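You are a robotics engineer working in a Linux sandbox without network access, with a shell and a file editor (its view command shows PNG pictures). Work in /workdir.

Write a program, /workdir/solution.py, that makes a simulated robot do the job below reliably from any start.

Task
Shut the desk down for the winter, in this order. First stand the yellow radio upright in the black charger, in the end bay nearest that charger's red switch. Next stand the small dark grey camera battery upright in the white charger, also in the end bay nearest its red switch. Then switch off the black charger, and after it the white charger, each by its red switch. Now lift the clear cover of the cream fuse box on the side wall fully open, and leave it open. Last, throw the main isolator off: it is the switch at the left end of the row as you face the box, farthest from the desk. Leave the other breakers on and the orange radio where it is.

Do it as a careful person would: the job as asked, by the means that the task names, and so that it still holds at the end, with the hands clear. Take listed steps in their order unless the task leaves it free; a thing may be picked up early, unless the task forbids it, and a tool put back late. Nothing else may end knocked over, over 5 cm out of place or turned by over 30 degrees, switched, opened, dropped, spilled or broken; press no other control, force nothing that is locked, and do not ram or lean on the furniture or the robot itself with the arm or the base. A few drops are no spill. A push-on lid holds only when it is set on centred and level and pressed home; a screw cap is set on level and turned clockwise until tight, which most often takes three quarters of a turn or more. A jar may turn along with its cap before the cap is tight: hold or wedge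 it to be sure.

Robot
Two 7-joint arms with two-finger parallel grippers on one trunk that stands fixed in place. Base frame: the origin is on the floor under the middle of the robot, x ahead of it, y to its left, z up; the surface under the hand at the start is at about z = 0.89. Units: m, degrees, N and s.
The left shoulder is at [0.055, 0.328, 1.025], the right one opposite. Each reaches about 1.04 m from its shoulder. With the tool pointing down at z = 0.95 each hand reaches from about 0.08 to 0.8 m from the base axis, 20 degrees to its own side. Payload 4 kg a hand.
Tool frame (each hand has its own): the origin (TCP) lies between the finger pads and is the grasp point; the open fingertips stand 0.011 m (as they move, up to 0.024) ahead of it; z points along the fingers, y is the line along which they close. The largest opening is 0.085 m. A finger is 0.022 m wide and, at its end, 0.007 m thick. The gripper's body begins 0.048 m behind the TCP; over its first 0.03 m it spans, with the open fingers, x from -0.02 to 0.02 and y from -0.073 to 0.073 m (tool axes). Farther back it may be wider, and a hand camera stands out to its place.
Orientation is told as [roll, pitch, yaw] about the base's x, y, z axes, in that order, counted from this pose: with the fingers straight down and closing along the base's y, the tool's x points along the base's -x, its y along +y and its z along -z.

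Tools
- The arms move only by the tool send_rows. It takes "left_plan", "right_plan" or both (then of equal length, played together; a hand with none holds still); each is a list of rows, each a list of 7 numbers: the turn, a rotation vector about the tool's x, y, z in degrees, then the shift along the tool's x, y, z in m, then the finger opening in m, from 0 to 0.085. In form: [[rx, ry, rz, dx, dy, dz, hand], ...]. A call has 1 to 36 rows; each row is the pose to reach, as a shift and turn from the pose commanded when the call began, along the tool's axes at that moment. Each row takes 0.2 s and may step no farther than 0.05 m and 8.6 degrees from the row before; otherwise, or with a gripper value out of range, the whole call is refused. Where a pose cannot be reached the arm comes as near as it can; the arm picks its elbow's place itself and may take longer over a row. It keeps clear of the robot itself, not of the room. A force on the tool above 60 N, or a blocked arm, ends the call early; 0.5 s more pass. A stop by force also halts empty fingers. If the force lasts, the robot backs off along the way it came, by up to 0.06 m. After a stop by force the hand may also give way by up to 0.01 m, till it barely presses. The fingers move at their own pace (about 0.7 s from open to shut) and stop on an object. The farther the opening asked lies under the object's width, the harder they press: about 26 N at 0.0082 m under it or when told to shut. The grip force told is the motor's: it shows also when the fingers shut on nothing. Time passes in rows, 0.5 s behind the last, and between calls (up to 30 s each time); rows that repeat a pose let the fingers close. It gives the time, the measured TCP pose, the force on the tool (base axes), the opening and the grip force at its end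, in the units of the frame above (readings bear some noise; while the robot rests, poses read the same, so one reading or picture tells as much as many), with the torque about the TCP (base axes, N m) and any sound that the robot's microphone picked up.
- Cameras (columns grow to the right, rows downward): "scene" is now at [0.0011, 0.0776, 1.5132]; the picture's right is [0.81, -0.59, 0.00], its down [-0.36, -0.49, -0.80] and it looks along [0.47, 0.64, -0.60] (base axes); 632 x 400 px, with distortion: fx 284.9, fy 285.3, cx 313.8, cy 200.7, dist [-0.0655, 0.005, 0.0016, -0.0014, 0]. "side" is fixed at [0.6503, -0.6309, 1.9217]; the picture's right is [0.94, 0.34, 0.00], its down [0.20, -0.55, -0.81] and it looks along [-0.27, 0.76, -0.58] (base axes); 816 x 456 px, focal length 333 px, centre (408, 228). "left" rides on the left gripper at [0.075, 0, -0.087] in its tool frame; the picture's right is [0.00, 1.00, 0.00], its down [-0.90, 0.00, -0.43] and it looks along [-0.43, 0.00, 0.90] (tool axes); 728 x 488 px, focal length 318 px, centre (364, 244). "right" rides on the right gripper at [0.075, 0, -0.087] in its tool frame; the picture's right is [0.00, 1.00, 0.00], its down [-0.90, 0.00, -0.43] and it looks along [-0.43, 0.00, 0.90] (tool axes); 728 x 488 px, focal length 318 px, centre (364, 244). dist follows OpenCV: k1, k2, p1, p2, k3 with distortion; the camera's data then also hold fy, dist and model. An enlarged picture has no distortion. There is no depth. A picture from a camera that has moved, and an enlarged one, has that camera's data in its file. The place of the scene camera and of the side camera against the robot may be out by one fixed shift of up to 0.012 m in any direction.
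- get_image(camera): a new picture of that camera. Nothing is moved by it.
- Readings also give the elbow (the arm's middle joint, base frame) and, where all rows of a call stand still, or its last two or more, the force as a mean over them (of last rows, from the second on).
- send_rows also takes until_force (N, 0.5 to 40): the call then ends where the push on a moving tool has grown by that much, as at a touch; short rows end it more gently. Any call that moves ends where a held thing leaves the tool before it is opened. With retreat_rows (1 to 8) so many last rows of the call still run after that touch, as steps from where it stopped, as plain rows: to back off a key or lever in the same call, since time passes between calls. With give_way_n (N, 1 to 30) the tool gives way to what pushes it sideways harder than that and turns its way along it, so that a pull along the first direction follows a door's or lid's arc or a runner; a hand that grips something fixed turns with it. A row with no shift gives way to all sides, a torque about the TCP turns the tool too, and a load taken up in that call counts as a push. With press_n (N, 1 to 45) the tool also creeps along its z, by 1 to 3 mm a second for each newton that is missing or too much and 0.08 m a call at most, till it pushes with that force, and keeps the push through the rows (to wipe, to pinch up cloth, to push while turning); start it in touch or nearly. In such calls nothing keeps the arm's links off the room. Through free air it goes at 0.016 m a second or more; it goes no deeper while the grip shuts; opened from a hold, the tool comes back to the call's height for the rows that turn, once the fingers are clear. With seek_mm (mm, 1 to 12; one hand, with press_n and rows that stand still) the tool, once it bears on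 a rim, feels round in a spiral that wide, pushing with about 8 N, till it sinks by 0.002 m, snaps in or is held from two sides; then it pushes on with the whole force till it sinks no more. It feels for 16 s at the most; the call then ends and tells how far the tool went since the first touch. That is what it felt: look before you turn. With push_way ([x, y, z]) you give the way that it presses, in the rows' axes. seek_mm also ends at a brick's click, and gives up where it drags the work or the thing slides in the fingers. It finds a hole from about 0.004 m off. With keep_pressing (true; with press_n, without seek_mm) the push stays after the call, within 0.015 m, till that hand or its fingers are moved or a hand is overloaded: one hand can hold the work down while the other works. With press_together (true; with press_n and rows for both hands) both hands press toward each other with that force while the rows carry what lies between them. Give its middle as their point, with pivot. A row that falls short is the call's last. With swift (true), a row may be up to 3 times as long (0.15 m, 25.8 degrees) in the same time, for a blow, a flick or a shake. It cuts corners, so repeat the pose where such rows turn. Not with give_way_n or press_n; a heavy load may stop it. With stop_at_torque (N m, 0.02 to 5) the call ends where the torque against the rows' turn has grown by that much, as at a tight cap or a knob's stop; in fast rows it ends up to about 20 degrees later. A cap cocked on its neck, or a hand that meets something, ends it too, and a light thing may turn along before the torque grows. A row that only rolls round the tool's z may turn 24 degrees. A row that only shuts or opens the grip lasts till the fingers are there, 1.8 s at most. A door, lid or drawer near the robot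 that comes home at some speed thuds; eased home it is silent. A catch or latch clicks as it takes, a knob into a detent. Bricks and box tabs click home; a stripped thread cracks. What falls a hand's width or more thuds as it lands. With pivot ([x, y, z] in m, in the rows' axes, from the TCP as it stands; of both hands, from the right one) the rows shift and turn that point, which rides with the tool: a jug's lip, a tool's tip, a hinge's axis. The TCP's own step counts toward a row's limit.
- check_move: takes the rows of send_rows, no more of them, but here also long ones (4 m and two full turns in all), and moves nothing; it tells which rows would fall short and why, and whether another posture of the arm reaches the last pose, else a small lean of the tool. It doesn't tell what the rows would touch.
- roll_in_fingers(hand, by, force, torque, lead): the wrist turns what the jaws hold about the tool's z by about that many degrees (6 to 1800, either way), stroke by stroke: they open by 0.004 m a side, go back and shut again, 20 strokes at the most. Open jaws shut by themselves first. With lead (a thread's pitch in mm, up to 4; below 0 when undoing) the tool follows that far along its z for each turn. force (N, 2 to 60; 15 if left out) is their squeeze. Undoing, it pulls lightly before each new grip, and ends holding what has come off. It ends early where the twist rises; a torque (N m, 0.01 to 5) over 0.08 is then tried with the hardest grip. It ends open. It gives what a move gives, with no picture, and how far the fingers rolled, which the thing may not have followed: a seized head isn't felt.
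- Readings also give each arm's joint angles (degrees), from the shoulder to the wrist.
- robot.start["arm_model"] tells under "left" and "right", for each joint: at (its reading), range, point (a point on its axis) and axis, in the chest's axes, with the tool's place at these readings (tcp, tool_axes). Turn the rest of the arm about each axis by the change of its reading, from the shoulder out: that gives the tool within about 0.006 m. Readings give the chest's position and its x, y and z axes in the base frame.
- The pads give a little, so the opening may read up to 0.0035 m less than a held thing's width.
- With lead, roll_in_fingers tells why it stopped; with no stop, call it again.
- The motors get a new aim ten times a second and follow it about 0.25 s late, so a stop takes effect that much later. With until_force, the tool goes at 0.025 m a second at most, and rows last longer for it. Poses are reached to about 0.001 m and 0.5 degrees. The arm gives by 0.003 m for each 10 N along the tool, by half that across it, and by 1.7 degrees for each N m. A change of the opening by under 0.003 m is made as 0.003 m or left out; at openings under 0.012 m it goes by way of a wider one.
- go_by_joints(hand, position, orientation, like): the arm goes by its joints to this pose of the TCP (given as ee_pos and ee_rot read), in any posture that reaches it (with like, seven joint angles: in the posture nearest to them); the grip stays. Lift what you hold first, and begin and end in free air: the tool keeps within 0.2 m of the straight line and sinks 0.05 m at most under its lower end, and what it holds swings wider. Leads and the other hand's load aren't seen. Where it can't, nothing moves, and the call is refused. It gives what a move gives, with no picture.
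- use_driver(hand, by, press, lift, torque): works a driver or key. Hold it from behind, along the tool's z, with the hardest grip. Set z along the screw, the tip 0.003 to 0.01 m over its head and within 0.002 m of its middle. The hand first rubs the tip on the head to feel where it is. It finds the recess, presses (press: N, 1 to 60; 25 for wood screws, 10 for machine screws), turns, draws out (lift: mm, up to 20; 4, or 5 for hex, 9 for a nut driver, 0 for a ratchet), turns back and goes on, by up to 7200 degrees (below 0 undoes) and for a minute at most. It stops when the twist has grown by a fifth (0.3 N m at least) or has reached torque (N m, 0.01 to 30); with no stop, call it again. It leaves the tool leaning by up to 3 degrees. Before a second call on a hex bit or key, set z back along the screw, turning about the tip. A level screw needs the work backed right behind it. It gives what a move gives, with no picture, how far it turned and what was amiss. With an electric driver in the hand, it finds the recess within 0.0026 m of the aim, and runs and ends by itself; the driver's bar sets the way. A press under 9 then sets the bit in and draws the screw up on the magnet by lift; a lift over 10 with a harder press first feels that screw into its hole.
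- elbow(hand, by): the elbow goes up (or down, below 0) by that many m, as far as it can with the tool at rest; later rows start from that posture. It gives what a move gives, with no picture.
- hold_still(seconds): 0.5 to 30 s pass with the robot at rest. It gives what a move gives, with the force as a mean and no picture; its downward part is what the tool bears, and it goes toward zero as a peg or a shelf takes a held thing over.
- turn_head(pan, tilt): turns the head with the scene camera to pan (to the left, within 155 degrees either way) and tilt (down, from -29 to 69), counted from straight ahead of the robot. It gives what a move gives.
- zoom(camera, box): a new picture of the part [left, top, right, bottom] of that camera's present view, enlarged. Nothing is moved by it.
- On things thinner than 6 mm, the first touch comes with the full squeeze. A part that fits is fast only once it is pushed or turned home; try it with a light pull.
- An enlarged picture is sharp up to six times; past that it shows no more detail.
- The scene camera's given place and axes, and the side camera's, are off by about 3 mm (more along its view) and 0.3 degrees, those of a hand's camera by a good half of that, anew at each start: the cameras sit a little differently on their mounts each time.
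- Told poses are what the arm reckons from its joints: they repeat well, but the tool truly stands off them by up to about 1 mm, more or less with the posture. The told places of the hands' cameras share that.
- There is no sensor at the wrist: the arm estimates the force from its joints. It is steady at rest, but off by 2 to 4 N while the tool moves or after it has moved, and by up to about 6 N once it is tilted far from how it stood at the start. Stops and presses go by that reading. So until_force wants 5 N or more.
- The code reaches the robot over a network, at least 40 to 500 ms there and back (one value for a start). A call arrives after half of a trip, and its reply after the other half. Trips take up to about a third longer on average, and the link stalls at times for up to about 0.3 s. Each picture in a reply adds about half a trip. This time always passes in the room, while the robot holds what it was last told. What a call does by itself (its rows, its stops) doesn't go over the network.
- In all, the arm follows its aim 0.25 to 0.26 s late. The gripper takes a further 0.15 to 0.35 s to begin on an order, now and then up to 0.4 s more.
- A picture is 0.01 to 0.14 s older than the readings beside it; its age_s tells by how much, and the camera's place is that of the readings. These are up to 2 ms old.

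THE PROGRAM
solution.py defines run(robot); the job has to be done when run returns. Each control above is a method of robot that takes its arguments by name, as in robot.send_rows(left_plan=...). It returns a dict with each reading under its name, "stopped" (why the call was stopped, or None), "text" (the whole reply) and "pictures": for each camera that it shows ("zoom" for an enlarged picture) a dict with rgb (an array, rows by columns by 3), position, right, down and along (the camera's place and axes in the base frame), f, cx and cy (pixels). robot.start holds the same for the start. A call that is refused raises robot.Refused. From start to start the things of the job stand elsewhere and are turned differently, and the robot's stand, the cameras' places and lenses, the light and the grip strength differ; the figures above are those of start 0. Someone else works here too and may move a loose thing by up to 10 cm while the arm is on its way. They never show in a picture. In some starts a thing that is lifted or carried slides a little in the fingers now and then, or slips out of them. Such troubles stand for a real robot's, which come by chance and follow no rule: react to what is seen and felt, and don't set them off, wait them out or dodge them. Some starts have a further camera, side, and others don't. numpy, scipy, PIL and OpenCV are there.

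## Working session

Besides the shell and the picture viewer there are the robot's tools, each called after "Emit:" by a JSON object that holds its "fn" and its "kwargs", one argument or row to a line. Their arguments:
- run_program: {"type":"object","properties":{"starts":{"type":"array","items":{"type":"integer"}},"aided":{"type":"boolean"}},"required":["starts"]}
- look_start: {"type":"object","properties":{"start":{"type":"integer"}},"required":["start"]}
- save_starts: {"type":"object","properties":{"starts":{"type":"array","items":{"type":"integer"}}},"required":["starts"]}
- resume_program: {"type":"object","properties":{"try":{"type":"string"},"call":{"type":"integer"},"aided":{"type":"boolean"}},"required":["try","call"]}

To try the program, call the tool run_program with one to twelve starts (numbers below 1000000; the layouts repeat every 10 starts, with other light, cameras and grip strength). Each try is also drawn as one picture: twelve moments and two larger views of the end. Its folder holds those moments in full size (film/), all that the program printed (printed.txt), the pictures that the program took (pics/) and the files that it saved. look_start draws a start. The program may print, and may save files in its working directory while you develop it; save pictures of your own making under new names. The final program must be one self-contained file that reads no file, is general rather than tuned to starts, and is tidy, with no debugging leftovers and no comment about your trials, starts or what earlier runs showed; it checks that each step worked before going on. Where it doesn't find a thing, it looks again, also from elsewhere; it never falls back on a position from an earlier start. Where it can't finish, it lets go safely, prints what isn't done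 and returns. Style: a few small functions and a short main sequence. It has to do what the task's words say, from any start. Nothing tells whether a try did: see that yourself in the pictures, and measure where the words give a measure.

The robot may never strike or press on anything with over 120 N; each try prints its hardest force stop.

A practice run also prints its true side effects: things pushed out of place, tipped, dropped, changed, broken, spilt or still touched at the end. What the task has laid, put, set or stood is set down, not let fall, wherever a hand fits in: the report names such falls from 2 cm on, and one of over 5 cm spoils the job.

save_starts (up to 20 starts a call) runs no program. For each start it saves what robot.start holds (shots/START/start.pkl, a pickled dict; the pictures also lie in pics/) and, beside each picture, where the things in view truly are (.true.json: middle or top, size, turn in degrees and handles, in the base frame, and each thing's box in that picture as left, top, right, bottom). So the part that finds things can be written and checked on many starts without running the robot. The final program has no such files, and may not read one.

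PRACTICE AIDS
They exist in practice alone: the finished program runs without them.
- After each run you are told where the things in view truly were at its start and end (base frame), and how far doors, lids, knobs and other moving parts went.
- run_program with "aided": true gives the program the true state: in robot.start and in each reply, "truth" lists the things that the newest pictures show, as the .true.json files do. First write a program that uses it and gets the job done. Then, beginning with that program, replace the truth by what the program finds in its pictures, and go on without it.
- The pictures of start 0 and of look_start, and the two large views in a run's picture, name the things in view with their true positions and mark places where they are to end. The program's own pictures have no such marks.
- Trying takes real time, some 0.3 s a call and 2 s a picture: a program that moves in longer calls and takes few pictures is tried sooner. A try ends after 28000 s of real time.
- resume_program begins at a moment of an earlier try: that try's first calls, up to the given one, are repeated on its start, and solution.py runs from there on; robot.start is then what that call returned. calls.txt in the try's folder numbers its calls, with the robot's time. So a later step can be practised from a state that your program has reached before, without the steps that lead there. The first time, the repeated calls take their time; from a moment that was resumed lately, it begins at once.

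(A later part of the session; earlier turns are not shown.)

```bash
cd /workdir; cat src/3_arm.py
```

```text
# ---------------------------------------------------------------- the arms

RANDOM = np.random.default_rng(0)
STUCK = 1000
LINK_RADII = np.array([0.055, 0.055, 0.055, 0.078, 0.055, 0.055, 0.055, 0.068])
Option = namedtuple("Option", "cost poses note")


def tip(opening):
    """How far the fingertips stand ahead of the TCP."""
    return np.sqrt(0.057 ** 2 - (opening / 2 - 0.005) ** 2) - 0.033


def hand_balls(opening):
    """Rows of x, y, z and radius that wrap the gripper, its camera and the wrist."""
    y, z = opening / 2, tip(opening)
    half = [(x, y + 0.004, z - back, 0.005) for x in (-0.0075, 0.0075) for back in (0.0035, 0.016, 0.03)]
    half += [(x, y + 0.014, z - 0.046, 0.014) for x in (-0.008, 0.008)]
    half += [(0, 0.03 + y * 0.6, -0.04, 0.022), (0, 0.046 + y * 0.25, -0.062, 0.024),
             (0, 0.02, -0.075, 0.028), (0.057, 0.03, -0.152, 0.026)]
    middle = [(0, 0, -back, 0.044) for back in (0.105, 0.14, 0.18, 0.22)]
    middle += [(0, 0, -0.265, 0.052), (0.085, 0, -0.097, 0.025), (0.055, 0, -0.105, 0.018)]
    return np.array(half + [(x, -y, z, r) for x, y, z, r in half] + middle)


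def bent(ways, spreads, rolls=0):
    """The ways with their first two poses moved at random, and turned about the vertical by the rolls."""
    scatter = RANDOM.normal(size=(len(ways), 1, 6)) + 0.5 * RANDOM.normal(size=(len(ways), 2, 6))
    scatter *= spreads * RANDOM.random((len(ways), 1, 1)) * [30, 30, 50, 0.12, 0.12, 0.12]
    scatter[..., 2] += rolls
    ways = ways.copy()
    ways[:, :2, :3, :3] = (moved(BASE, scatter) @ ways[:, :2])[..., :3, :3]
    ways[:, :2, :3, 3] += scatter[..., 3:]
    return ways


def detours(start, goals, spread):
    """For each goal, a way to it by two random poses; some ways turn the long way round."""
    ways = through(np.stack([np.broadcast_to(start, goals.shape), goals], 1), 3)
    ways[:, :2, 2, 3] += 0.12 * RANDOM.random((len(goals), 1))
    return bent(ways, spread, np.outer(RANDOM.choice([0, 0, 0, 0, -1, 1], len(goals)), [120, 240]))


class Arm:
    """One arm's kinematics (for many postures at once) and its moves."""

    def __init__(self, robot, readings, hand):
        self.robot, self.readings, self.hand, self.opening = robot, readings, hand, 0.085
        model = readings["arm_model"][hand]
        chest = shift(*readings["chest position"])
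        chest[:3, :3] = np.transpose(readings["chest axes"])
        self.zero = np.radians(model["at"])
        self.low, self.high = np.radians(model["range"]).T
        self.points = place(chest, model["point"])
        self.axes = np.array([chest[:3, :3] @ axis / np.linalg.norm(axis) for axis in model["axis"]])
        self.tool = chest @ shift(*model["tcp"])
        self.tool[:3, :3] = chest[:3, :3] @ np.transpose(model["tool_axes"])
        self.aside = shift(0.12, 0.6 if hand == "left" else -0.6, 1.2)
        self.lens = View(readings["pictures"][hand])
        self.eye = np.linalg.inv(self.pose) @ self.lens.pose

    def read(self, name):
        return self.readings[f"{self.hand}_{name}"]

    @property
    def posture(self):
        return np.radians(self.read("joint angles"))

    @property
    def pose(self):
        return shift(*self.read("ee_pos")) @ turn("xyz", *self.read("ee_rot")) @ aim(0, 0)

    def forward(self, q):
        """Tool poses, joint points and joint axes."""
        chain, points, axes = np.tile(np.eye(4), (len(q), 1, 1)), [], []
        for point, axis, angle in zip(self.points, self.axes, (q - self.zero).T):
            points.append(place(chain, point))
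            axes.append(chain[:, :3, :3] @ axis)
            chain[:, :3, :3] = chain[:, :3, :3] @ Rotation.from_rotvec(np.outer(angle, axis)).as_matrix()
            chain[:, :3, 3] = points[-1] - chain[:, :3, :3] @ point
        return chain @ self.tool, np.stack(points, 1), np.stack(axes, 1)

    def track(self, q, goals):
        """The least joint moves from q to near goals, as the arm makes them, and by how much they miss."""
        for _ in range(3):
            tools, points, axes = self.forward(q)
            spin = Rotation.from_matrix(goals[:, :3, :3] @ tools[:, :3, :3].swapaxes(1, 2)).as_rotvec()
            miss = np.c_[goals[:, :3, 3] - tools[:, :3, 3], 0.3 * spin]
            rates = np.concatenate([np.cross(axes, tools[:, None, :3, 3] - points), 0.3 * axes], 2)
            step = rates @ np.linalg.solve(rates.swapaxes(1, 2) @ rates + 1e-4 * np.eye(6), miss[..., None])
            q = q + step[..., 0]
        return q, np.linalg.norm(miss, axis=1)

    def spans(self, poses):
        """Whether the arm can fold and stretch to all these tool poses."""
        stretch = np.linalg.norm(place(np.array(poses), [0, 0, -0.3095]) - self.points[1], axis=1)
        return 0.27 < stretch.min() and stretch.max() < 0.73

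    def balls(self, q):
        """Centres of the balls that wrap the links, and of those that wrap the hand."""
        tools, points, _ = self.forward(q)
        shoulder, elbow, wrist = points[:, 1], points[:, 3], points[:, 5]
        links = [shoulder + (elbow - shoulder) * k for k in (0.4, 0.6, 0.8, 1)]
        links += [elbow + (wrist - elbow) * k for k in (0.25, 0.5, 0.75, 1)]
        return np.stack(links, 1), place(tools, hand_balls(self.opening)[:, :3])

    def margins(self, q, boxes, hand_boxes):
        """How far the joints are from their stops, and the arm from the boxes and from itself."""
        links, hand = self.balls(q)
        radii = hand_balls(self.opening)[:, 3]
        own = (np.linalg.norm(hand[:, :, None] - links[:, None, :3], axis=-1) - radii[:, None] - 0.06).min((1, 2))
        room = np.min([own, gap(links, LINK_RADII, boxes), gap(hand, radii, hand_boxes)], 0)
        return np.minimum(q - self.low, self.high - q).min(1), room

    def follow(self, q, cost, paths, boxes, hand_boxes):
        """The postures at the paths' ends, and the cost of getting there: STUCK and more for each step not made."""
        q, cost, worst = q.copy(), cost.copy(), np.zeros(len(q))
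        alive = np.flatnonzero(cost < STUCK)
        slack_now, room_now = self.margins(self.posture[None], boxes, hand_boxes)
        for count, goals in enumerate(paths.swapaxes(0, 1)):
            cost[cost >= STUCK] += 1
            if not len(alive):
                continue
            after, miss = self.track(q[alive], goals[alive])
            slack, room = self.margins(after, boxes, hand_boxes)
            swing = np.abs(after - q[alive])
            good = (miss < 0.002) & (swing.max(1) < 0.5) & (slack > min(0.09, slack_now[0] + 0.01 * (count - 1)))
            good &= room > min(0.012, room_now[0] + 0.002 * (count - 1))
            strain = 2 * np.exp(-slack.clip(0) / 0.12) + 2 * np.exp(-room.clip(0) / 0.02) + swing.max(1)
            worst[alive] = np.maximum(worst[alive], strain)
            cost[alive] += np.where(good, 0.06 * swing.sum(1) + 0.02 * strain, STUCK)
            q[alive] = after
            alive = alive[good]
        return q, cost + worst

    def send(self, poses, pace=0.035, **limits):
        """Move through the poses along straight lines; tells why it stopped early, if it did."""
        path = [self.pose]
        for pose in poses:
            angle, distance = apart(path[-1], pose)
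            path += list(through([path[-1], pose], 1 + int(max(distance / pace, angle / 7))))
        for first in range(0, len(path) - 1, 36):
            rows = difference(path[first], np.array(path[first + 1:first + 37])).tolist()
            plan = {f"{self.hand}_plan": [row + [self.opening] for row in rows]}
            self.readings.update(self.robot.send_rows(**plan, **limits))
            if self.readings["stopped"]:
                break
        return self.readings["stopped"]

    def move(self, *poses, **limits):
        """Move through the poses and make sure of having arrived."""
        stopped = self.send(poses, **limits)
        angle, distance = apart(self.pose, poses[-1])
        if stopped or distance > 0.008 or angle > 3:
            raise Trouble(stopped or f"the {self.hand} hand fell {distance:.3f} m short")

    def grip(self, opening):
        if abs(opening - self.opening) > 0.001:
            self.opening = float(opening)
            self.readings.update(self.robot.send_rows(**{f"{self.hand}_plan": [[0] * 6 + [self.opening]] * 6}))

    def holds(self, width):
        return abs(self.read("gripper_width") - width) < 0.005

    def view(self, point=None, size=None):
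        """The hand camera's picture: all of it, or a part of about that size around a point."""
        if point is None:
            return self.lens.zoom(self.robot, self.hand)
        seen = place(np.linalg.inv(self.pose @ self.eye), point)
        middle = self.lens.pixels(place(self.lens.pose, seen))
        return self.lens.zoom(self.robot, self.hand, middle, size * self.lens.focus / seen[2] / self.lens.size[1])

    def gaze(self, point, distance, attitude):
        """The tool pose with that attitude from which the camera has the point in sight, clear of the fingers."""
        return shift(*point) @ attitude @ shift(0.3 * distance, 0, -0.95 * distance) @ shift(*-self.eye[:3, 3])


class Cell:
    """The robot with both its arms, and what they must not touch."""

    def __init__(self, robot, things):
        self.robot, self.readings, self.things = robot, dict(robot.start), list(things)
        self.arms = [Arm(robot, self.readings, hand) for hand in ("left", "right")]
        self.lens = View(self.readings["pictures"]["scene"])
        self.body = [box(BASE, (-0.1, -0.01), (-0.045, 0.045), (0, 1.5)),
                     box(BASE, (-0.17, 0.06), (-0.115, 0.115), (1.44, 1.7))]
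        self.body += [box(shift(*arm.points[0]), (-0.05, 0.05), (-0.05, 0.05), (-0.5, 0.18)) for arm in self.arms]
        self.side_wall = None
        self.desk = [box(BASE, ALL, ALL, (0, DESK))]
        self.room = [box(BASE, (0.15, 2), ALL, (0, DESK + 0.2)), box(BASE, (0.62, 2), ALL, ALL),
                     box(BASE, ALL, (0.8, 2), ALL), box(BASE, ALL, (-2, -0.8), ALL)]

    def view(self, pan, tilt):
        """The enlarged middle of what the head sees in that direction."""
        self.readings.update(self.robot.turn_head(pan=float(pan), tilt=float(tilt)))
        return self.lens.zoom(self.robot, "scene", share=0.5)

    def loose(self, *left_out):
        return [thing for thing in self.things if isinstance(thing, Thing) and thing not in left_out]

    def boxes(self, *left_out):
        known = [thing for thing in self.things if thing.pose is not None and thing not in left_out]
        return self.room + [solid for thing in known for solid in thing.solids()]

    def risk(self, poses, balls, *left_out):
        """A cost for how near balls that ride on the tool come to anything; infinite if they touch it."""
        centres = place(through(poses, 12), balls[:, :3])
        desk, room = (gap(centres, balls[:, 3], boxes).min() for boxes in (self.desk, self.body + self.boxes(*left_out)))
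        return 4 * np.exp(-room / 0.012) if min(desk, room) > 0 else np.inf

    def rest_of_robot(self, arm):
        other = self.arms[arm is self.arms[0]]
        links, hand = other.balls(other.posture[None])
        return self.body + [(shift(*centre), np.full(3, 0.07)) for centre in (*links[0], *hand[0, [0, 12, -3, -5, -7]])]

    def search(self, arm, options, avoid):
        """Round by round, the arm's best (cost, arm, way, posture, option): new ways, and the best ones varied."""
        options = [option for option in options if option.cost < np.inf and arm.spans(option.poses)]
        poses, costs = np.array([option.poses for option in options]), np.array([option.cost for option in options], float)
        robot = self.rest_of_robot(arm)
        boxes, best = robot + self.desk + self.boxes(), ()
        for effort, spread in enumerate((0.5, 1, 1.5, 2, 2, 2.5, 2, 2.5) if options else ()):
            which = RANDOM.choice(len(options), 600, p=softmax(-costs / (1 + effort)))
            new = detours(arm.pose, poses[which, 0], spread)
            if len(best):
                which[:len(best)], new[:len(best)] = chosen[best], bent(ways[best], 0.3)
            chosen, ways = which, new
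            paths = through(np.insert(ways, 0, arm.pose, 1), 10)
            q, cost = arm.follow(np.tile(arm.posture, (600, 1)), costs[chosen], paths, boxes, boxes)
            paths = through(np.insert(poses, 0, poses[:, 0], 1), 9)[chosen, 8:]
            cost = arm.follow(q, cost, paths, boxes + list(avoid), robot)[1]
            best = np.argsort(cost)[:30].repeat(8)
            yield cost[best[0]], arm, ways[best[0]], q[best[0]], options[chosen[best[0]]]

    def choose(self, options, arms, avoid):
        """The best option that an arm can get to and go through: (arm, way there, posture there, option)."""
        least, best = min((option.cost for option in options), default=0), (STUCK,)
        for effort, found in enumerate(zip_longest(*(self.search(arm, options, avoid) for arm in arms))):
            best = min(best, *filter(None, found), key=lambda one: one[0])
            if best[0] < least + 3 + 1.5 * effort:
                break
        if len(best) == 1:
            raise OutOfReach("it is out of reach")
        print(f"   plan {best[1].hand} e{effort} cost {best[0]:.1f} own {best[4].cost:.1f}/{least:.1f} of {len(options)}")  #D
        return best[1:]

    def rehearse(self, options):
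        """What the best of the options costs after one round of searching."""
        return min(next(self.search(arm, options, ()), (STUCK,))[0] for arm in self.arms)

    def reach(self, options, opening, arms, avoid=()):
        """Choose among the options and take one of these arms to the first pose: (arm, the option's note)."""
        for _ in range(3):
            arm, way, posture, option = self.choose(options, arms, avoid)
            arm.move(*way)
            if np.abs(arm.posture - posture).max() > 0.1: print("   off by", np.degrees(arm.posture - posture).round())  #D
            if np.abs(arm.posture - posture).max() < 0.25:
                break
            arms = [arm]
        arm.grip(opening)
        return arm, option.note

    def busy(self):
        return [arm for arm in self.arms if apart(arm.pose, arm.aside)[1] > 0.05]

    def rest(self):
        """Take the arms aside, out of the head's sight of the desk."""
        for arm in self.busy():
            options = [Option(0, [arm.aside @ aim(azimuth, 0)], None) for azimuth in range(0, 360, 45)]
            with suppress(OutOfReach):
                self.reach(options, arm.opening, [arm], [box(BASE, (0.27, 1), (-0.45, 0.45), (1, 2))])

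    def begin(self, options, opening):
        """Begin one of the options: with the arm that is at work if it can, or else afresh with either."""
        options = [option for option in options if option.cost < np.inf]
        if self.busy() and any(arm.spans(option.poses) for arm in self.arms for option in options):
            with suppress(OutOfReach):
                return self.reach(options, opening, self.busy())
            self.rest()
        return self.reach(options, opening, self.arms)
```

```bash
cd /workdir; cat src/4_things.py
```

```text
# ---------------------------------------------------------------- the things

@dataclass(eq=False)
class Thing:
    """A loose box with rounded edges. Its frame is at the middle of its foot: x across its thickness, z up."""
    name: str
    colours: list       # each of a view: its mask
    tone: callable      # of a view: an image that falls off at its edges
    size: tuple         # thickness, width and height of the body
    rounding: float
    cap: tuple          # the same for what stands on top of it: the aerial, or the tab
    cap_colour: callable
    least_score: float
    holds: tuple        # tilts of the fingers, how far their tips go past its axis, and how far below its top
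    pose: np.ndarray = None

    def corners(self, inset=0.0):
        x, y, z = self.size
        return np.array(list(product((inset - x / 2, x / 2 - inset), (inset - y / 2, y / 2 - inset), (inset, z - inset))))

    def points(self):
        x, y, z = self.size
        return np.array(list(product((-x / 2, x / 2), np.linspace(-y / 2, y / 2, 4), np.linspace(0, z, 4))))

    def middle(self, pose=None):
        return place(self.pose if pose is None else pose, [0, 0, self.size[2] / 2])

    def solids(self, pose=None, spare=0.004):
        (x, y, z), (cap_x, cap_y, cap_z) = self.size, self.cap
        return [box(self.pose if pose is None else pose, (-a / 2 - spare, a / 2 + spare), (-b / 2 - spare, b / 2 + spare), (0, c + spare))
                for a, b, c in ((x, y, z), (cap_x, cap_y, z + cap_z))]

    def outline(self, view, pose):
        """Points on the body's outline as the camera sees it, and the outward normals there."""
        corners, points, normals = place(pose, self.corners(self.rounding)), [], []
        for a, b in ((a, a + bit) for a in range(8) for bit in (1, 2, 4) if not a & bit):
            normal = np.cross(corners[a] - view.origin, corners[b] - view.origin)
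            normal *= np.sign(normal @ (view.origin - self.middle(pose))) / np.linalg.norm(normal)
            if ((corners - view.origin) @ normal).max() < 1e-9:
                count = int(40 * dist(corners[a], corners[b]) / sum(self.size)) + 2
                points += list(np.linspace(corners[a], corners[b], count) + self.rounding * normal)
                normals += [normal] * count
        return np.array(points), np.array(normals)

    def trace(self, view, pose, frame, spreads, reach, leeway=0.0):
        """The pose near the given one that fits the edges in the picture, and the share of the outline that they
        bear out. Leeway is the part of a misfit in size that is let pass."""
        tone, pixel = self.tone(view), dist(view.origin, self.middle(pose)) / view.focus
        for span in (max(reach, 3 * pixel), max(reach / 2, 3 * pixel), 3 * pixel):
            points, normals = self.outline(view, pose)
            offsets = np.arange(-span, span, pixel / 3)
            inner, outer = (view.at(tone, points[:, None] + (offsets + side)[:, None] * normals[:, None])
                            for side in (-1.5 * pixel, 1.5 * pixel))
            falls = (inner - outer) * (outer > 0)
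            sharp = falls.max(1) > 0.12
            edges, own = points + normals * offsets[falls.argmax(1), None], place(np.linalg.inv(pose), points)

            def misses(trial):
                off = ((place(trial, own) - edges) * normals).sum(1)
                return off - leeway * np.median(off)

            pose = settle(pose, frame, spreads, lambda trial: sharp * misses(trial) / (span / 4))
        return pose, np.mean(sharp & (np.abs(misses(pose)) < 0.8 * pixel + 0.016 * self.size[2]))

    def capped(self, view, pose):
        """How much of the cap's colour shows along lines through where the cap is in that pose."""
        spots = [[(0, y, self.size[2] + z) for z in self.cap[2] * np.linspace(0.3, 0.8, 6)]
                 for y in self.cap[1] * np.linspace(-0.4, 0.4, 5)]
        return view.at(self.cap_colour(view), place(pose, spots)).mean(1)

    def resting(self, view, blob):
        """For each way of resting on the desk, the pose that fits a blob best, if any does."""
        (x, y, z), normals, corners = self.size, view.tangents(blob), self.corners(self.rounding)

        def misses(trial):
            return (((place(trial, corners) - view.origin) @ normals.T).max(0) + self.rounding) / 0.001

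        def topness(trial):
            lines = self.capped(view, trial)
            return lines.max() - lines.min() / 2

        for attitude, level in ((BASE, z / 2), (turn("y", 90), x / 2), (turn("x", 90), y / 2)):
            frame = shift(*view.meet(blob.middle, [0, 0, DESK + level]))
            guesses = [frame @ turn("z", azimuth) @ attitude @ shift(z=-z / 2) for azimuth in (0, 60, 120)]
            if min(np.abs(misses(guess)).mean() for guess in guesses) < 250 * y:
                fits = [settle(guess, frame, [0, 0, 60, 0.05, 0.05, 0], misses) for guess in guesses]
                pose = min(fits, key=lambda trial: np.abs(misses(trial)).sum())
                flipped = pose @ shift(z=z) @ np.linalg.inv(attitude) @ turn("z", 180) @ attitude
                if np.abs(misses(pose)).mean() < 100 * y:
                    yield pose if attitude is BASE else max(pose, flipped, key=topness)

    def find(self, view):
        """Look for it on the desk; from afar and in doubt, it is taken to stand upright."""
        record("find", self.name, self.pose)  #D
        wood, orange, fits = view.wood(), view.orange(), []
        blobs = [blob for colour in self.colours for blob in view.blobs(colour(view), 60)]
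        known = [] if self.pose is None else [self.pose]
        for pose in [pose for blob in blobs for pose in self.resting(view, blob)] + known:
            ring = [(*self.middle(pose)[:2] + 0.07 * np.array([np.cos(a), np.sin(a)]), DESK) for a in range(19)]
            if view.at(wood, np.array(ring)).mean() > 0.25:
                pose, share = self.trace(view, pose, shift(*self.middle(pose)), [0, 0, 10, 0.005, 0.005, 0], 0.004, 0.4)
                points, normals = self.outline(view, pose)
                if view.at(orange, points + 0.006 * normals).mean() < 0.3:      # or it is the other radio's aerial
                    fits.append((share * (0.6 + 0.4 * self.capped(view, pose).max()), pose))
        doubt = 1.1 * (view.origin[2] - DESK)
        score, pose = max(fits, key=lambda fit: fit[0] * (1 + doubt * fit[1][2, 2]), default=(0, None))
        if fits: print(f"   {self.name}: score {score:.2f}", tell(pose), sorted(round(float(m), 2) for m, _ in fits)[::-1][:4])  #D
        if score > self.least_score:
            self.pose = pose
        return score > self.least_score


@dataclass(eq=False)
class Charger:
    """Its frame is on the floor of the end bay by the switch: x to the back, y along the row of bays."""
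    name: str
    pitch: float
    rim: float          # the height of the bays' collars
    depth: float        # their outer size from front to back
    pivot: tuple        # of the switch
    pose: np.ndarray = None
    load: Thing = None
    FLOOR = DESK + 0.025

    def lamps(self):
        return np.array([(-0.0322, k * self.pitch, -0.0025) for k in range(4)])

    def solids(self):
        """The body, the collars, the switch and what stands in the bay."""
        x, y, _ = self.pivot
        return [box(self.pose, (-0.086, 0.046), (y - 0.032, 3 * self.pitch - y + 0.032), (-0.025, -0.003)),
                box(self.pose, (-self.depth / 2, self.depth / 2), (-0.42 * self.pitch, 3.42 * self.pitch), (0, self.rim)),
                box(self.pose, (x - 0.016, x + 0.016), (y - 0.008, y + 0.008), (0, 0.021)),
                *(self.load.solids(self.pose) if self.load else ())]

    def lean(self, view, pose):
        """How far behind its pivot the middle of the red switch stands; None if it is not in sight."""
        middle = place(pose, self.pivot) + [0, 0, 0.013]
        for blob in view.blobs(view.hued(-15, 11, 0.55), 12):
            offset = (view.meet(blob.middle, middle) - middle) @ pose[:3, :3]
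            if np.linalg.norm(offset) < 0.015:
                return offset[0]

    def find(self, view):
        """Look for a row of lamps at this charger's pitch with the red switch by its first."""
        level = [0, 0, self.FLOOR + self.lamps()[0, 2]]
        mask = cv2.dilate(view.lamps().astype(np.uint8), np.ones((5, 5)))
        spots = np.array([view.meet(blob.middle, level) for blob in view.blobs(mask, 1)])
        for a, b, k in product(spots, spots, range(3)):
            if abs(np.linalg.norm(b - a) / self.pitch - 1) < 0.13:
                pose = shift(*a) @ turn("z", bearing(b - a) - 90) @ shift(*-self.lamps()[k])
                pose = self.measure(view, pose, 3)
                if pose is not None and self.lean(view, pose) is not None:
                    self.pose = pose
                    return True
        return False

    def refit(self, view):
        """Measure it afresh from close by."""
        record("refit", self.name, self.pose)  #D
        pose = self.measure(view, self.pose, 2)
        if pose is not None:
            self.pose = pose
        elif not self.find(view):
            raise Trouble(f"the {self.name} is not where it was")

    def displays(self, view, pose):
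        """For each bay, the lit spots of its display, in the charger's frame."""
        spots = view.meet(np.argwhere(view.lamps())[:, ::-1], place(pose, self.lamps()[0]))
        spots = place(np.linalg.inv(pose), spots)
        for lamp in self.lamps():
            lit = spots[np.linalg.norm(spots - lamp, axis=1) < 0.03]
            yield lit[np.abs(lit[:, 0] - np.median(lit[:, 0])) < 0.006] if len(lit) else lit

    def charges(self, view):
        """Whether the end bay's display shows tall figures in place of its dashes."""
        self.refit(view)
        lit = next(self.displays(view, self.pose))
        print("   display", len(lit), lit.std(0).round(4) if len(lit) else "")  #D
        return len(lit) > 3 and lit[:, 0].std() > 0.0022

    def measure(self, view, pose, least):
        """Its pose, measured near the given one by the dashes that show whole; None if too few do."""
        lamps, pixels, pixel = [], [], dist(view.origin, pose[:3, 3]) / view.focus
        for lamp, lit in zip(self.lamps(), self.displays(view, pose)):
            if len(lit) > 3 and -0.7 * pixel < lit[:, 1].std() - 0.0065 < 0.002 and lit[:, 0].std() < 0.0025:
                lamps.append(lamp)
                pixels.append(view.pixels(place(pose, lit.mean(0))))
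                STATE.setdefault("stds", []).append((lit[:, 1].std(), lit[:, 0].std(), dist(view.origin, pose[:3, 3])))  #D
        if len(lamps) >= least:
            def errors(trial):
                return (view.pixels(place(trial, lamps)) - pixels).ravel() / 0.4

            pose = settle(pose, pose, [0, 0, 10, 0.05, 0.05, 0.002], errors)
            print(f"   {self.name}: {len(lamps)} lamps, err {np.abs(errors(pose)).max():.1f}", tell(pose))  #D
            return pose if np.abs(errors(pose)).max() < 6 else None


@dataclass(eq=False)
class FuseBox:
    """Its frame is at the middle of the cover's hinge: x into the wall, y to the left, z up."""
    name: str = "fuse box"
    pose: np.ndarray = None
    is_open: bool = False
    LEVER = np.array([-0.024, 0.116, -0.041])

    def solids(self):
        """The room that the cover may take."""
        return [box(self.pose, (-0.15, 0), (-0.15, 0.15), (-0.015 if self.is_open else -0.145, 0.08))]

    def lever(self, view, pose):
        """Where the red lever shows, from its place when on; None if it is not in sight."""
        middle = place(pose, self.LEVER)
        for blob in view.blobs(view.reddish(), 25):
            spots = (view.meet(blob.pixels, middle, pose[:3, 0]) - middle) @ pose[:3, :3]
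            if np.linalg.norm(spots.mean(0)) < 0.03 and 0.018 < np.ptp(spots[:, 1]) < 0.045 and np.ptp(spots[:, 2]) < 0.04:
                return spots.mean(0)

    def shows(self, view, pose):
        """Whether the lever is there, with the even, pale strip of the case above the darker cover."""
        strip, panel = (view.at(view.value, place(pose, [(0, y, z) for y in np.linspace(0.05, 0.12, 8) for z in zs]))
                        for zs in ((0.015, 0.03), (-0.07, -0.08)))
        low, middle, high = np.percentile(strip, (25, 50, 75))
        cased = self.is_open or (low > 0.7 * high and middle > 1.1 * np.median(panel) > 0)
        return cased and self.lever(view, pose) is not None

    def find(self, views, wall):
        """Look for a red patch that two pictures agree on; the wall's frame tells how the box is turned."""
        earlier = []
        for view in views:
            rays = [view.rays(blob.middle) for blob in view.blobs(view.reddish(), 25)[:25]]
            for (other, other_ray), ray in product(earlier, rays):
                if ray @ other_ray < np.cos(np.radians(17)):
                    point, miss = crossing(np.array([view.origin, other.origin]), np.array([ray, other_ray]))
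                    pose = shift(*point - wall[:3, 3]) @ wall @ shift(*-self.LEVER)
                    if miss < 0.004 and self.shows(view, pose) and self.shows(other, pose):
                        self.pose = pose
                        return True
            earlier += [(view, ray) for ray in rays]
        return False


def loose_things():
    radio = dict(tone=View.vividness, size=(0.034, 0.056, 0.115), rounding=0.008, cap=(0.012, 0.042, 0.069),
                 cap_colour=View.dark_grey, least_score=0.4, holds=((45, 52, 58, 62, 66, 85), (0.006,), 0.036))
    battery = dict(tone=View.darkness, size=(0.013, 0.034, 0.042), rounding=0.002, cap=(0.002, 0.013, 0.006),
                   cap_colour=lambda view: view.hued(5, 28, 0.6), least_score=0.65,
                   holds=((25, 35, 45, 58, 80), (0.004, -0.001), 0.014))
    return (Thing("yellow radio", [View.yellow], **radio), Thing("orange radio", [View.orange], **radio),
            Thing("battery", [View.dark_grey, View.near_black], **battery))


def chargers():
    return (Charger("black charger", 0.085, 0.020, 0.049, (-0.064, -0.023, -0.003)),
            Charger("white charger", 0.062, 0.017, 0.028, (-0.064, -0.011, -0.003)))
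```

```bash
cd /workdir; cat src/5_steps.py
```

```text
# ---------------------------------------------------------------- looking round

def hand_views(cell, sights, distance):
    """Pictures by a hand, one for each (point, attitudes to choose from) that is within reach."""
    for point, attitudes in sights:
        gazes = [Option(0.2 * k, [cell.arms[0].gaze(point, distance, one)], None) for k, one in enumerate(attitudes)]
        with suppress(OutOfReach):
            arm, _ = cell.begin(gazes, 0.085)
            yield arm.view()


def head_views(cell, hints):
    """Pictures of the desk by the head, nearest to the hints first."""
    def remoteness(tile):
        way = turn("yz", tile[1], tile[0])[:3, 0]
        return min(dist(cell.lens.origin + way * (DESK - cell.lens.origin[2]) / way[2], hint) for hint in hints)

    cell.rest()
    for pan, tilt in sorted(product(range(-62, 63, 25), (36, 54)), key=remoteness):
        yield cell.view(pan, tilt)


def overhead_views(cell, hints):
    """Pictures of the desk by a hand, from above and from sides that the head does not see."""
    sights = [((*hint[:2], DESK), [aim(bearing(hint) + side * angle, 0) for angle in (135, 100, 170, 60)])
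              for hint in hints for side in (1, -1)]
    return hand_views(cell, sights, 0.4)


def survey(cell, needed, sweeps=(head_views, overhead_views)):
    """Find the needed things afresh, and keep track of the other loose ones."""
    missing = [*needed, *cell.loose(*needed)]
    hints = [thing.pose[:3, 3] for thing in missing if thing.pose is not None] or [(0.6, 0, DESK)]
    for sweep in sweeps:
        for view in sweep(cell, hints):
            missing = [thing for thing in missing if not thing.find(view)]
            if not any(thing in needed or thing.pose is None for thing in missing):
                return
        hints = [thing.pose[:3, 3] for thing in (*missing, *cell.things) if thing.pose is not None][:4] or hints
    if missing[0] in needed:
        raise Trouble(f"the {missing[0].name} is nowhere to be seen")


def keep_out(black, white):
    """The walls, the cabinet and the cluttered end of the desk, placed by the chargers between them."""
    return [box(black.pose, (0.1, 2), ALL, ALL), box(black.pose, (-0.04, 2), (-0.17, 2), (0.325, 2)),
            box(black.pose, (-0.85, 2), (0.36, 2), ALL), box(white.pose, (-0.45, 2), (-2, -0.14), (-1, 0.2))]


def take_stock(cell, black, white):
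    survey(cell, [black, white])
    cell.room, cell.side_wall = keep_out(black, white), black.pose @ shift(y=0.4) @ turn("z", 90)


# ---------------------------------------------------------------- standing things in their bays

def holds(thing):
    """Ways to take a thing by its narrow sides: (cost, the side that the hand comes from, the tool in its frame)."""
    tilts, reaches, bite = thing.holds
    for side, tilt, reach in product((0, 180), tilts, reaches):
        tips = turn("z", side) @ shift(reach, 0, thing.size[2] - bite) @ aim(0, tilt)
        yield (tilt - tilts[0]) / 15 + (reaches[0] - reach) * 200, side, tips @ shift(z=-tip(thing.size[1]))


Transfer = namedtuple("Transfer", "bay side hold height sidestep")
Route = namedtuple("Route", "look take lift carry pause hover seat leave")


def drawn_back(pose):
    return shift(z=0.075) @ pose @ shift(z=-0.035)


def route(start, plan):
    """The tool's poses on the way from the thing to the bay: level at the plan's height, then to a pause before it."""
    take = start @ plan.hold
    lift = shift(z=plan.height) @ take
    pause, seat = (plan.bay @ offset @ turn("z", -plan.side) @ plan.hold
                   for offset in (shift(-0.075, -plan.sidestep, 0.04), BASE))
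    rise = pause[2, 3] - lift[2, 3]
    level = difference(lift, shift(z=-rise) @ pause)
    carry = moved(lift, level * np.clip(1 - 2 * rise / np.linalg.norm(level[3:]), 0, 1))
    return Route(take @ shift(z=-0.1), take, lift, carry, pause, shift(z=0.033) @ seat, seat, drawn_back(seat))


def transfers(cell, thing, start, bays):
    """The options for taking a thing from the start pose to one of the bays."""
    width, options = thing.size[1], []
    for bay, (cost, side, hold), height, sidestep in product(bays, holds(thing), (0.015, 0.06, 0.12, 0.21), (0, 0.04)):
        plan = Transfer(bay, side, hold, height, sidestep)
        way = route(start, plan)
        if way.take[2, 2] < 0 and any(arm.spans(way) for arm in cell.arms):
            load = np.insert(place(np.linalg.inv(hold), thing.points()), 3, 0.004, 1)
            cost += 15 * height + 5 * sidestep + cell.risk(way[:2], hand_balls(width + 0.029), thing)
            cost += cell.risk(way[2:5], np.r_[hand_balls(width), load], thing)
            cost += cell.risk(way[4:], hand_balls(width + 0.016), thing)
            options.append(Option(cost, way, plan))
    return options


def waysides(cell, thing, bay, attitudes):
    """The free spots on the desk from which the thing, in one of these attitudes, can best be taken to the bay."""
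    spots = [bay @ shift(x, y, DESK - bay[2, 3]) @ attitude
             for x, y, attitude in product((-0.18, -0.27, -0.36), (-0.2, -0.1, 0, 0.1), attitudes)]
    spots = [spot for spot in spots if gap(place(spot, thing.points()), 0, cell.boxes(thing)) > 0.03]
    costs = [cell.rehearse(transfers(cell, thing, spot, [bay])) for spot in spots]
    print("   waysides", np.round(costs, 1))  #D
    return [spot for spot, cost in zip(spots, costs) if cost < min(STUCK, min(costs) + 1)]


def approach(cell, arm, thing, hold):
    """Go in to the thing with the open hand, watching it on the way; tells whether it stayed as expected."""
    for back in (0.045, 0):
        expected = thing.pose
        found = thing.find(arm.view(thing.middle(), 0.2)) or thing.find(arm.view())
        thing.pose = min(thing.pose, thing.pose @ turn("z", 180), key=lambda pose: apart(expected, pose)[0])
        check(thing.name, thing.pose)  #D
        if not found or (apart(expected, thing.pose) > (20, 0.03)).any():
            print("Trouble (minor):", "moved" if found else "not found", thing.name)  #D
            arm.move(shift(z=0.06) @ arm.pose)
            if not found:
                survey(cell, [thing], (overhead_views, head_views))
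            return False
        take = thing.pose @ hold
        arm.move(take @ shift(z=-back - 0.035), take @ shift(z=-back), pace=0.015)
    return True


def pick_up(cell, thing, bays):
    """Take the thing in a hold that suits one of the bays: (arm, plan)."""
    for _ in range(3):
        arm, plan = cell.begin(transfers(cell, thing, thing.pose, bays), thing.size[1] + 0.029)
        if approach(cell, arm, thing, plan.hold):
            arm.grip(thing.size[1] - 0.012)
            return arm, plan
    raise Trouble(f"the {thing.name} is not where it was")


def check_grip(arm, thing):
    if not arm.holds(thing.size[1]):
        raise Trouble(f"the {thing.name} is not in the fingers")


def seen_hold(arm, thing, hold):
    """The tool's pose in the held thing's frame, as the hand's camera shows it."""
    check_grip(arm, thing)
    pose = arm.pose @ np.linalg.inv(hold)
    view = arm.view(thing.middle(pose), thing.size[2] + 0.05)
    check(thing.name, pose)  #D
    record("held", thing.name, pose, arm.pose)  #D
    pose, share = thing.trace(view, pose, arm.pose, [0, 0.3, 0, 0.003, 0.002, 0.003], 0.007)
    print(f"   held {share:.2f}")  #D
    if share < 0.45:
        raise Trouble(f"the {thing.name} has slipped in the fingers")
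    check(thing.name, pose)  #D
    return np.linalg.inv(pose) @ arm.pose


def lower(arm, seat, depth):
    """Lower the held thing until something bears it; tells how far above the seat the tool is then."""
    arm.send([shift(z=-depth) @ seat], pace=0.003, until_force=7)
    return arm.pose[2, 3] - seat[2, 3]


def insert(arm, thing, plan, charger):
    """From the pause before the bay: measure, go over it and lower the thing to its floor."""
    hold = plan.hold
    for nudge in ((0, 0), (0.002, 0), (-0.002, 0), (0, -0.002), (0, 0.002), (0.004, 0)):
        hold = seen_hold(arm, thing, hold)
        charger.refit(arm.view())
        check(charger.name, charger.pose)  #D
        pause, seat = arm.pose, charger.pose @ shift(*nudge) @ turn("z", -plan.side) @ hold
        arm.move(shift(z=charger.rim + 0.01) @ seat, pace=0.015)
        height = lower(arm, seat, 0.008)
        print(f"   seated {height * 1000:.1f} F {arm.read('contact_force')} off {(difference(charger.pose, arm.pose @ np.linalg.inv(hold) @ turn('z', plan.side)) * [1, 1, 1, 1000, 1000, 1000]).round(1)} side {plan.side}"); peek(arm, thing, charger)  #D
        check_grip(arm, thing)
        if height < charger.rim / 2:
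            return charger.pose
        arm.move(shift(z=0.02) @ arm.pose, pause)
    raise Trouble(f"the {thing.name} does not go into its bay")


def set_down(arm, thing, plan):
    """From the pause before a spot on the desk: stand the thing there."""
    seat = plan.bay @ turn("z", -plan.side) @ seen_hold(arm, thing, plan.hold)
    arm.move(shift(z=0.02) @ seat)
    lower(arm, seat, 0.012)
    return plan.bay


def put_back(arm, way):
    """Return what is held to where it was taken."""
    if apart(arm.pose, way.take)[1] > 0.02:
        raised = shift(z=max(0, way.pause[2, 3] - arm.pose[2, 3])) @ arm.pose
        arm.send([raised, way.carry, way.lift], until_force=20)
    lower(arm, way.take, 0.012)


def transfer(cell, thing, bays, put, *where):
    """Carry the thing to one of the bays and put it there, or else put it back; then let go."""
    arm, plan = pick_up(cell, thing, bays)
    way = route(thing.pose, plan)
    try:
        check_grip(arm, thing)
        arm.move(way.lift, way.carry, way.pause, pace=0.02)
        thing.pose = put(arm, thing, plan, *where)
    except Trouble:
        if arm.holds(thing.size[1]):
            put_back(arm, way)
        raise
    finally:
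        arm.grip(thing.size[1] + 0.016)
        arm.send([drawn_back(arm.pose)], pace=0.015)


def set_aside(cell, thing, bay):
    """Move the thing to a better spot on the desk: upright, or if that cannot be done, lying."""
    standing = [turn("z", azimuth) for azimuth in (0, 40)]
    lying = [shift(z=thing.size[0] / 2) @ turn("yz", 90, azimuth) for azimuth in (0, 90, -90)]
    try:
        transfer(cell, thing, waysides(cell, thing, bay, standing), set_down)
    except OutOfReach:
        transfer(cell, thing, waysides(cell, thing, bay, lying), set_down)


def fetch(cell, thing, charger):
    """Take the thing to the end bay, by way of a better spot on the desk if need be."""
    survey(cell, [thing])
    if thing.pose[2, 2] < 0.5:
        survey(cell, [thing], (overhead_views,))
    try:
        transfer(cell, thing, [charger.pose], insert, charger)
    except OutOfReach:
        set_aside(cell, thing, charger.pose)
        transfer(cell, thing, [charger.pose], insert, charger)


def dock(cell, thing, charger):
    if charger.load is None:
        fetch(cell, thing, charger)
        cell.things.remove(thing)
        charger.load = thing
    arm, _ = cell.begin(strokes(cell, charger), 0)
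    if not charger.charges(arm.view()):
        cell.things.append(thing)
        charger.load = None
        raise Trouble(f"the {charger.name} does not show the {thing.name} in its bay")


# ---------------------------------------------------------------- the chargers' switches

def stroke(charger, attitude):
    """The way of the shut fingers: look, come in behind the switch, draw it forward and lift off."""
    tips = place(attitude, list(product((-0.011, 0.011), (-0.007, 0.007), (tip(0),))))
    edge = tips[tips[:, 2] < tips[:, 2].min() + 0.001]
    edge = edge[edge[:, 0] < edge[:, 0].min() + 0.001].mean(0)
    frame = charger.pose @ shift(*charger.pivot) @ shift(*-edge)
    spots = ((0.012, 0.045), (0.017, 0.01), (0.004, 0.013), (-0.007, 0.014), (-0.007, 0.05))
    poses = [frame @ shift(x, 0, z) @ attitude for x, z in spots]
    return [shift(z=0.02) @ poses[0] @ shift(z=-0.06), *poses]


def strokes(cell, charger):
    for azimuth, tilt in product((0, -20, 20), (25, 32, 40, 50)):
        poses = stroke(charger, aim(azimuth, tilt))
        cost = abs(azimuth) / 10 + (tilt - 25) / 20 + cell.risk(poses, hand_balls(0), charger)
        yield Option(cost, poses, aim(azimuth, tilt))


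def is_off(arm, charger):
    view = arm.view()
    charger.refit(view)
    lean = charger.lean(view, charger.pose)
    check(charger.name, charger.pose); print(f"   lean {lean}")  #D
    if lean is None:
        raise Trouble(f"the switch of the {charger.name} is not in sight")
    return lean < 0


def switch_off(cell, charger):
    arm, attitude = cell.begin(strokes(cell, charger), 0)
    for _ in range(4):
        if is_off(arm, charger):
            return
        look, over, behind, *pull, _ = stroke(charger, attitude)
        arm.move(over)
        if not arm.send([behind], pace=0.005, until_force=10):
            arm.send(pull, pace=0.003, until_force=20)
        arm.move(shift(z=0.035) @ arm.pose, look)
    raise Trouble(f"the {charger.name} stays on")


# ---------------------------------------------------------------- the fuse box

def wall_sights(cell):
    """Spots along the side wall, starting opposite the robot."""
    spots = place(cell.side_wall, list(product((0,), np.arange(0.3, 1, 0.15), (0.42, 0.58))))
    facing = turn("z", bearing(cell.side_wall[:3, 0]))
    attitudes = [facing @ aim(azimuth, tilt) for azimuth in (-20, -35, 0) for tilt in (75, 90, 60)]
    return [(spot, attitudes) for spot in sorted(spots, key=lambda spot: dist(spot, (0, 0, 1.45)))]


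def locate(cell, fuse_box):
    """Find the fuse box, and measure it from close by."""
    if fuse_box.pose is None and not fuse_box.find(hand_views(cell, wall_sights(cell), 0.34), cell.side_wall):
        raise Trouble("the fuse box is nowhere to be seen")
    check(fuse_box.name, fuse_box.pose)  #D
    lever, facing = place(fuse_box.pose, fuse_box.LEVER), turn("z", bearing(cell.side_wall[:3, 0]))
    ways = ((-20, 105), (-25, 70), (0, 105), (-40, 90), (0, 70), (20, 105))
    if not fuse_box.find(hand_views(cell, [(lever, [facing @ aim(*way)]) for way in ways], 0.3), cell.side_wall):
        fuse_box.pose = None
        raise Trouble("the fuse box is not where it seemed")
    check(fuse_box.name, fuse_box.pose)  #D


def hook(fuse_box, attitude, angle):
    """The pose in which the shut fingertips bear the cover's lower edge at that angle."""
    risen = min(1, angle / 60)
    edge = place(turn("y", angle), [-0.023 - 0.02 * risen, 0, -0.126 + 0.009 * risen])
    return fuse_box.pose @ shift(*edge) @ attitude @ shift(0.011, 0, -tip(0))


def lifts(fuse_box):
    for azimuth, tilt in product((0, -20, 20, -40, 40), (110, 100, 120)):
        arc = [hook(fuse_box, aim(azimuth, tilt), angle) for angle in (0, 50, 105)]
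        under = shift(z=-0.035) @ arc[0]
        poses = [shift(z=-0.01) @ under @ shift(z=-0.12), under, *arc]
        yield Option(abs(azimuth) / 30 + abs(tilt - 110) / 20, poses, (aim(azimuth, tilt), poses))


def open_cover(cell, fuse_box):
    locate(cell, fuse_box)
    arm, (attitude, poses) = cell.begin(lifts(fuse_box), 0)
    arm.move(*poses[1:3], pace=0.01, until_force=15)
    arm.move(*(hook(fuse_box, attitude, angle) for angle in range(10, 90, 10)), until_force=20)
    stopped = arm.send([hook(fuse_box, attitude, angle) for angle in (90, 100, 108)], pace=0.003, until_force=8)
    short = apart(arm.pose, hook(fuse_box, attitude, 100))[1]
    print(f"   cover {bool(stopped)} {short:.4f}", arm.read("contact_force")); check("cover")  #D
    arm.move(shift(z=-0.06) @ arm.pose @ shift(z=-0.05))
    if not stopped or short > 0.014:
        raise Trouble("the cover did not come to its stop")
    fuse_box.is_open = True


def thrust(fuse_box, attitude):
    """The way of the shut fingers: look, come in over the lever, press it down and draw back."""
    spots = ((-0.12, 0), (-0.04, 0.016), (0.002, 0.016), (0.002, -0.016))
    frame = fuse_box.pose @ shift(*fuse_box.LEVER)
    return [frame @ shift(x, 0.001, z) @ attitude @ shift(-0.011, 0, -tip(0)) for x, z in spots]


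def throw_isolator(cell, fuse_box):
    locate(cell, fuse_box)
    attitudes = [(abs(azimuth) / 10 + abs(tilt - 100) / 10, aim(azimuth, tilt))
                 for azimuth, tilt in product((0, -15, 15), (100, 90))]
    arm, attitude = cell.begin([Option(cost, thrust(fuse_box, one), one) for cost, one in attitudes], 0)
    look, before, over, down = thrust(fuse_box, attitude)
    for _ in range(3):
        offset = fuse_box.lever(arm.view(), fuse_box.pose)
        print("   lever", offset); check("breaker")  #D
        if offset is None:
            raise Trouble("the isolator is not in sight")
        if offset[2] < -0.007:
            return
        arm.move(before)
        if not arm.send([over], pace=0.005, until_force=8):
            arm.send([down], pace=0.003, until_force=15)
        arm.move(arm.pose @ shift(z=-0.04), look)
    raise Trouble("the isolator stays on")


# ---------------------------------------------------------------- the job

def attempt(cell, step, *things):
    """Try a step a few times, looking for its charger anew after trouble; tells whether it worked."""
    for again in range(6):
        try:
            if again and isinstance(things[-1], Charger):
                with suppress(Trouble):
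                    survey(cell, things[-1:], (head_views,))
            step(cell, *things)
            return True
        except (Trouble, cell.robot.Refused) as trouble:
            print(f"Trouble: {trouble}.")
    return False


def run(robot):
    (yellow, orange, battery), (black, white), fuse_box = loose_things(), chargers(), FuseBox()
    cell = Cell(robot, [yellow, orange, battery, black, white, fuse_box])
    watch(cell)  #D
    steps = [("find the chargers", take_stock, black, white),
             ("stand the yellow radio in the black charger", dock, yellow, black),
             ("stand the battery in the white charger", dock, battery, white),
             ("switch off the black charger", switch_off, black),
             ("switch off the white charger", switch_off, white),
             ("open the fuse box", open_cover, fuse_box),
             ("throw the main isolator off", throw_isolator, fuse_box)]
    while steps and attempt(cell, *steps[0][1:]):
        print(f"Done: {steps.pop(0)[0]}.")
    for words, *_ in steps:
        print(f"Not done: {words}.")
    finish()  #D
```

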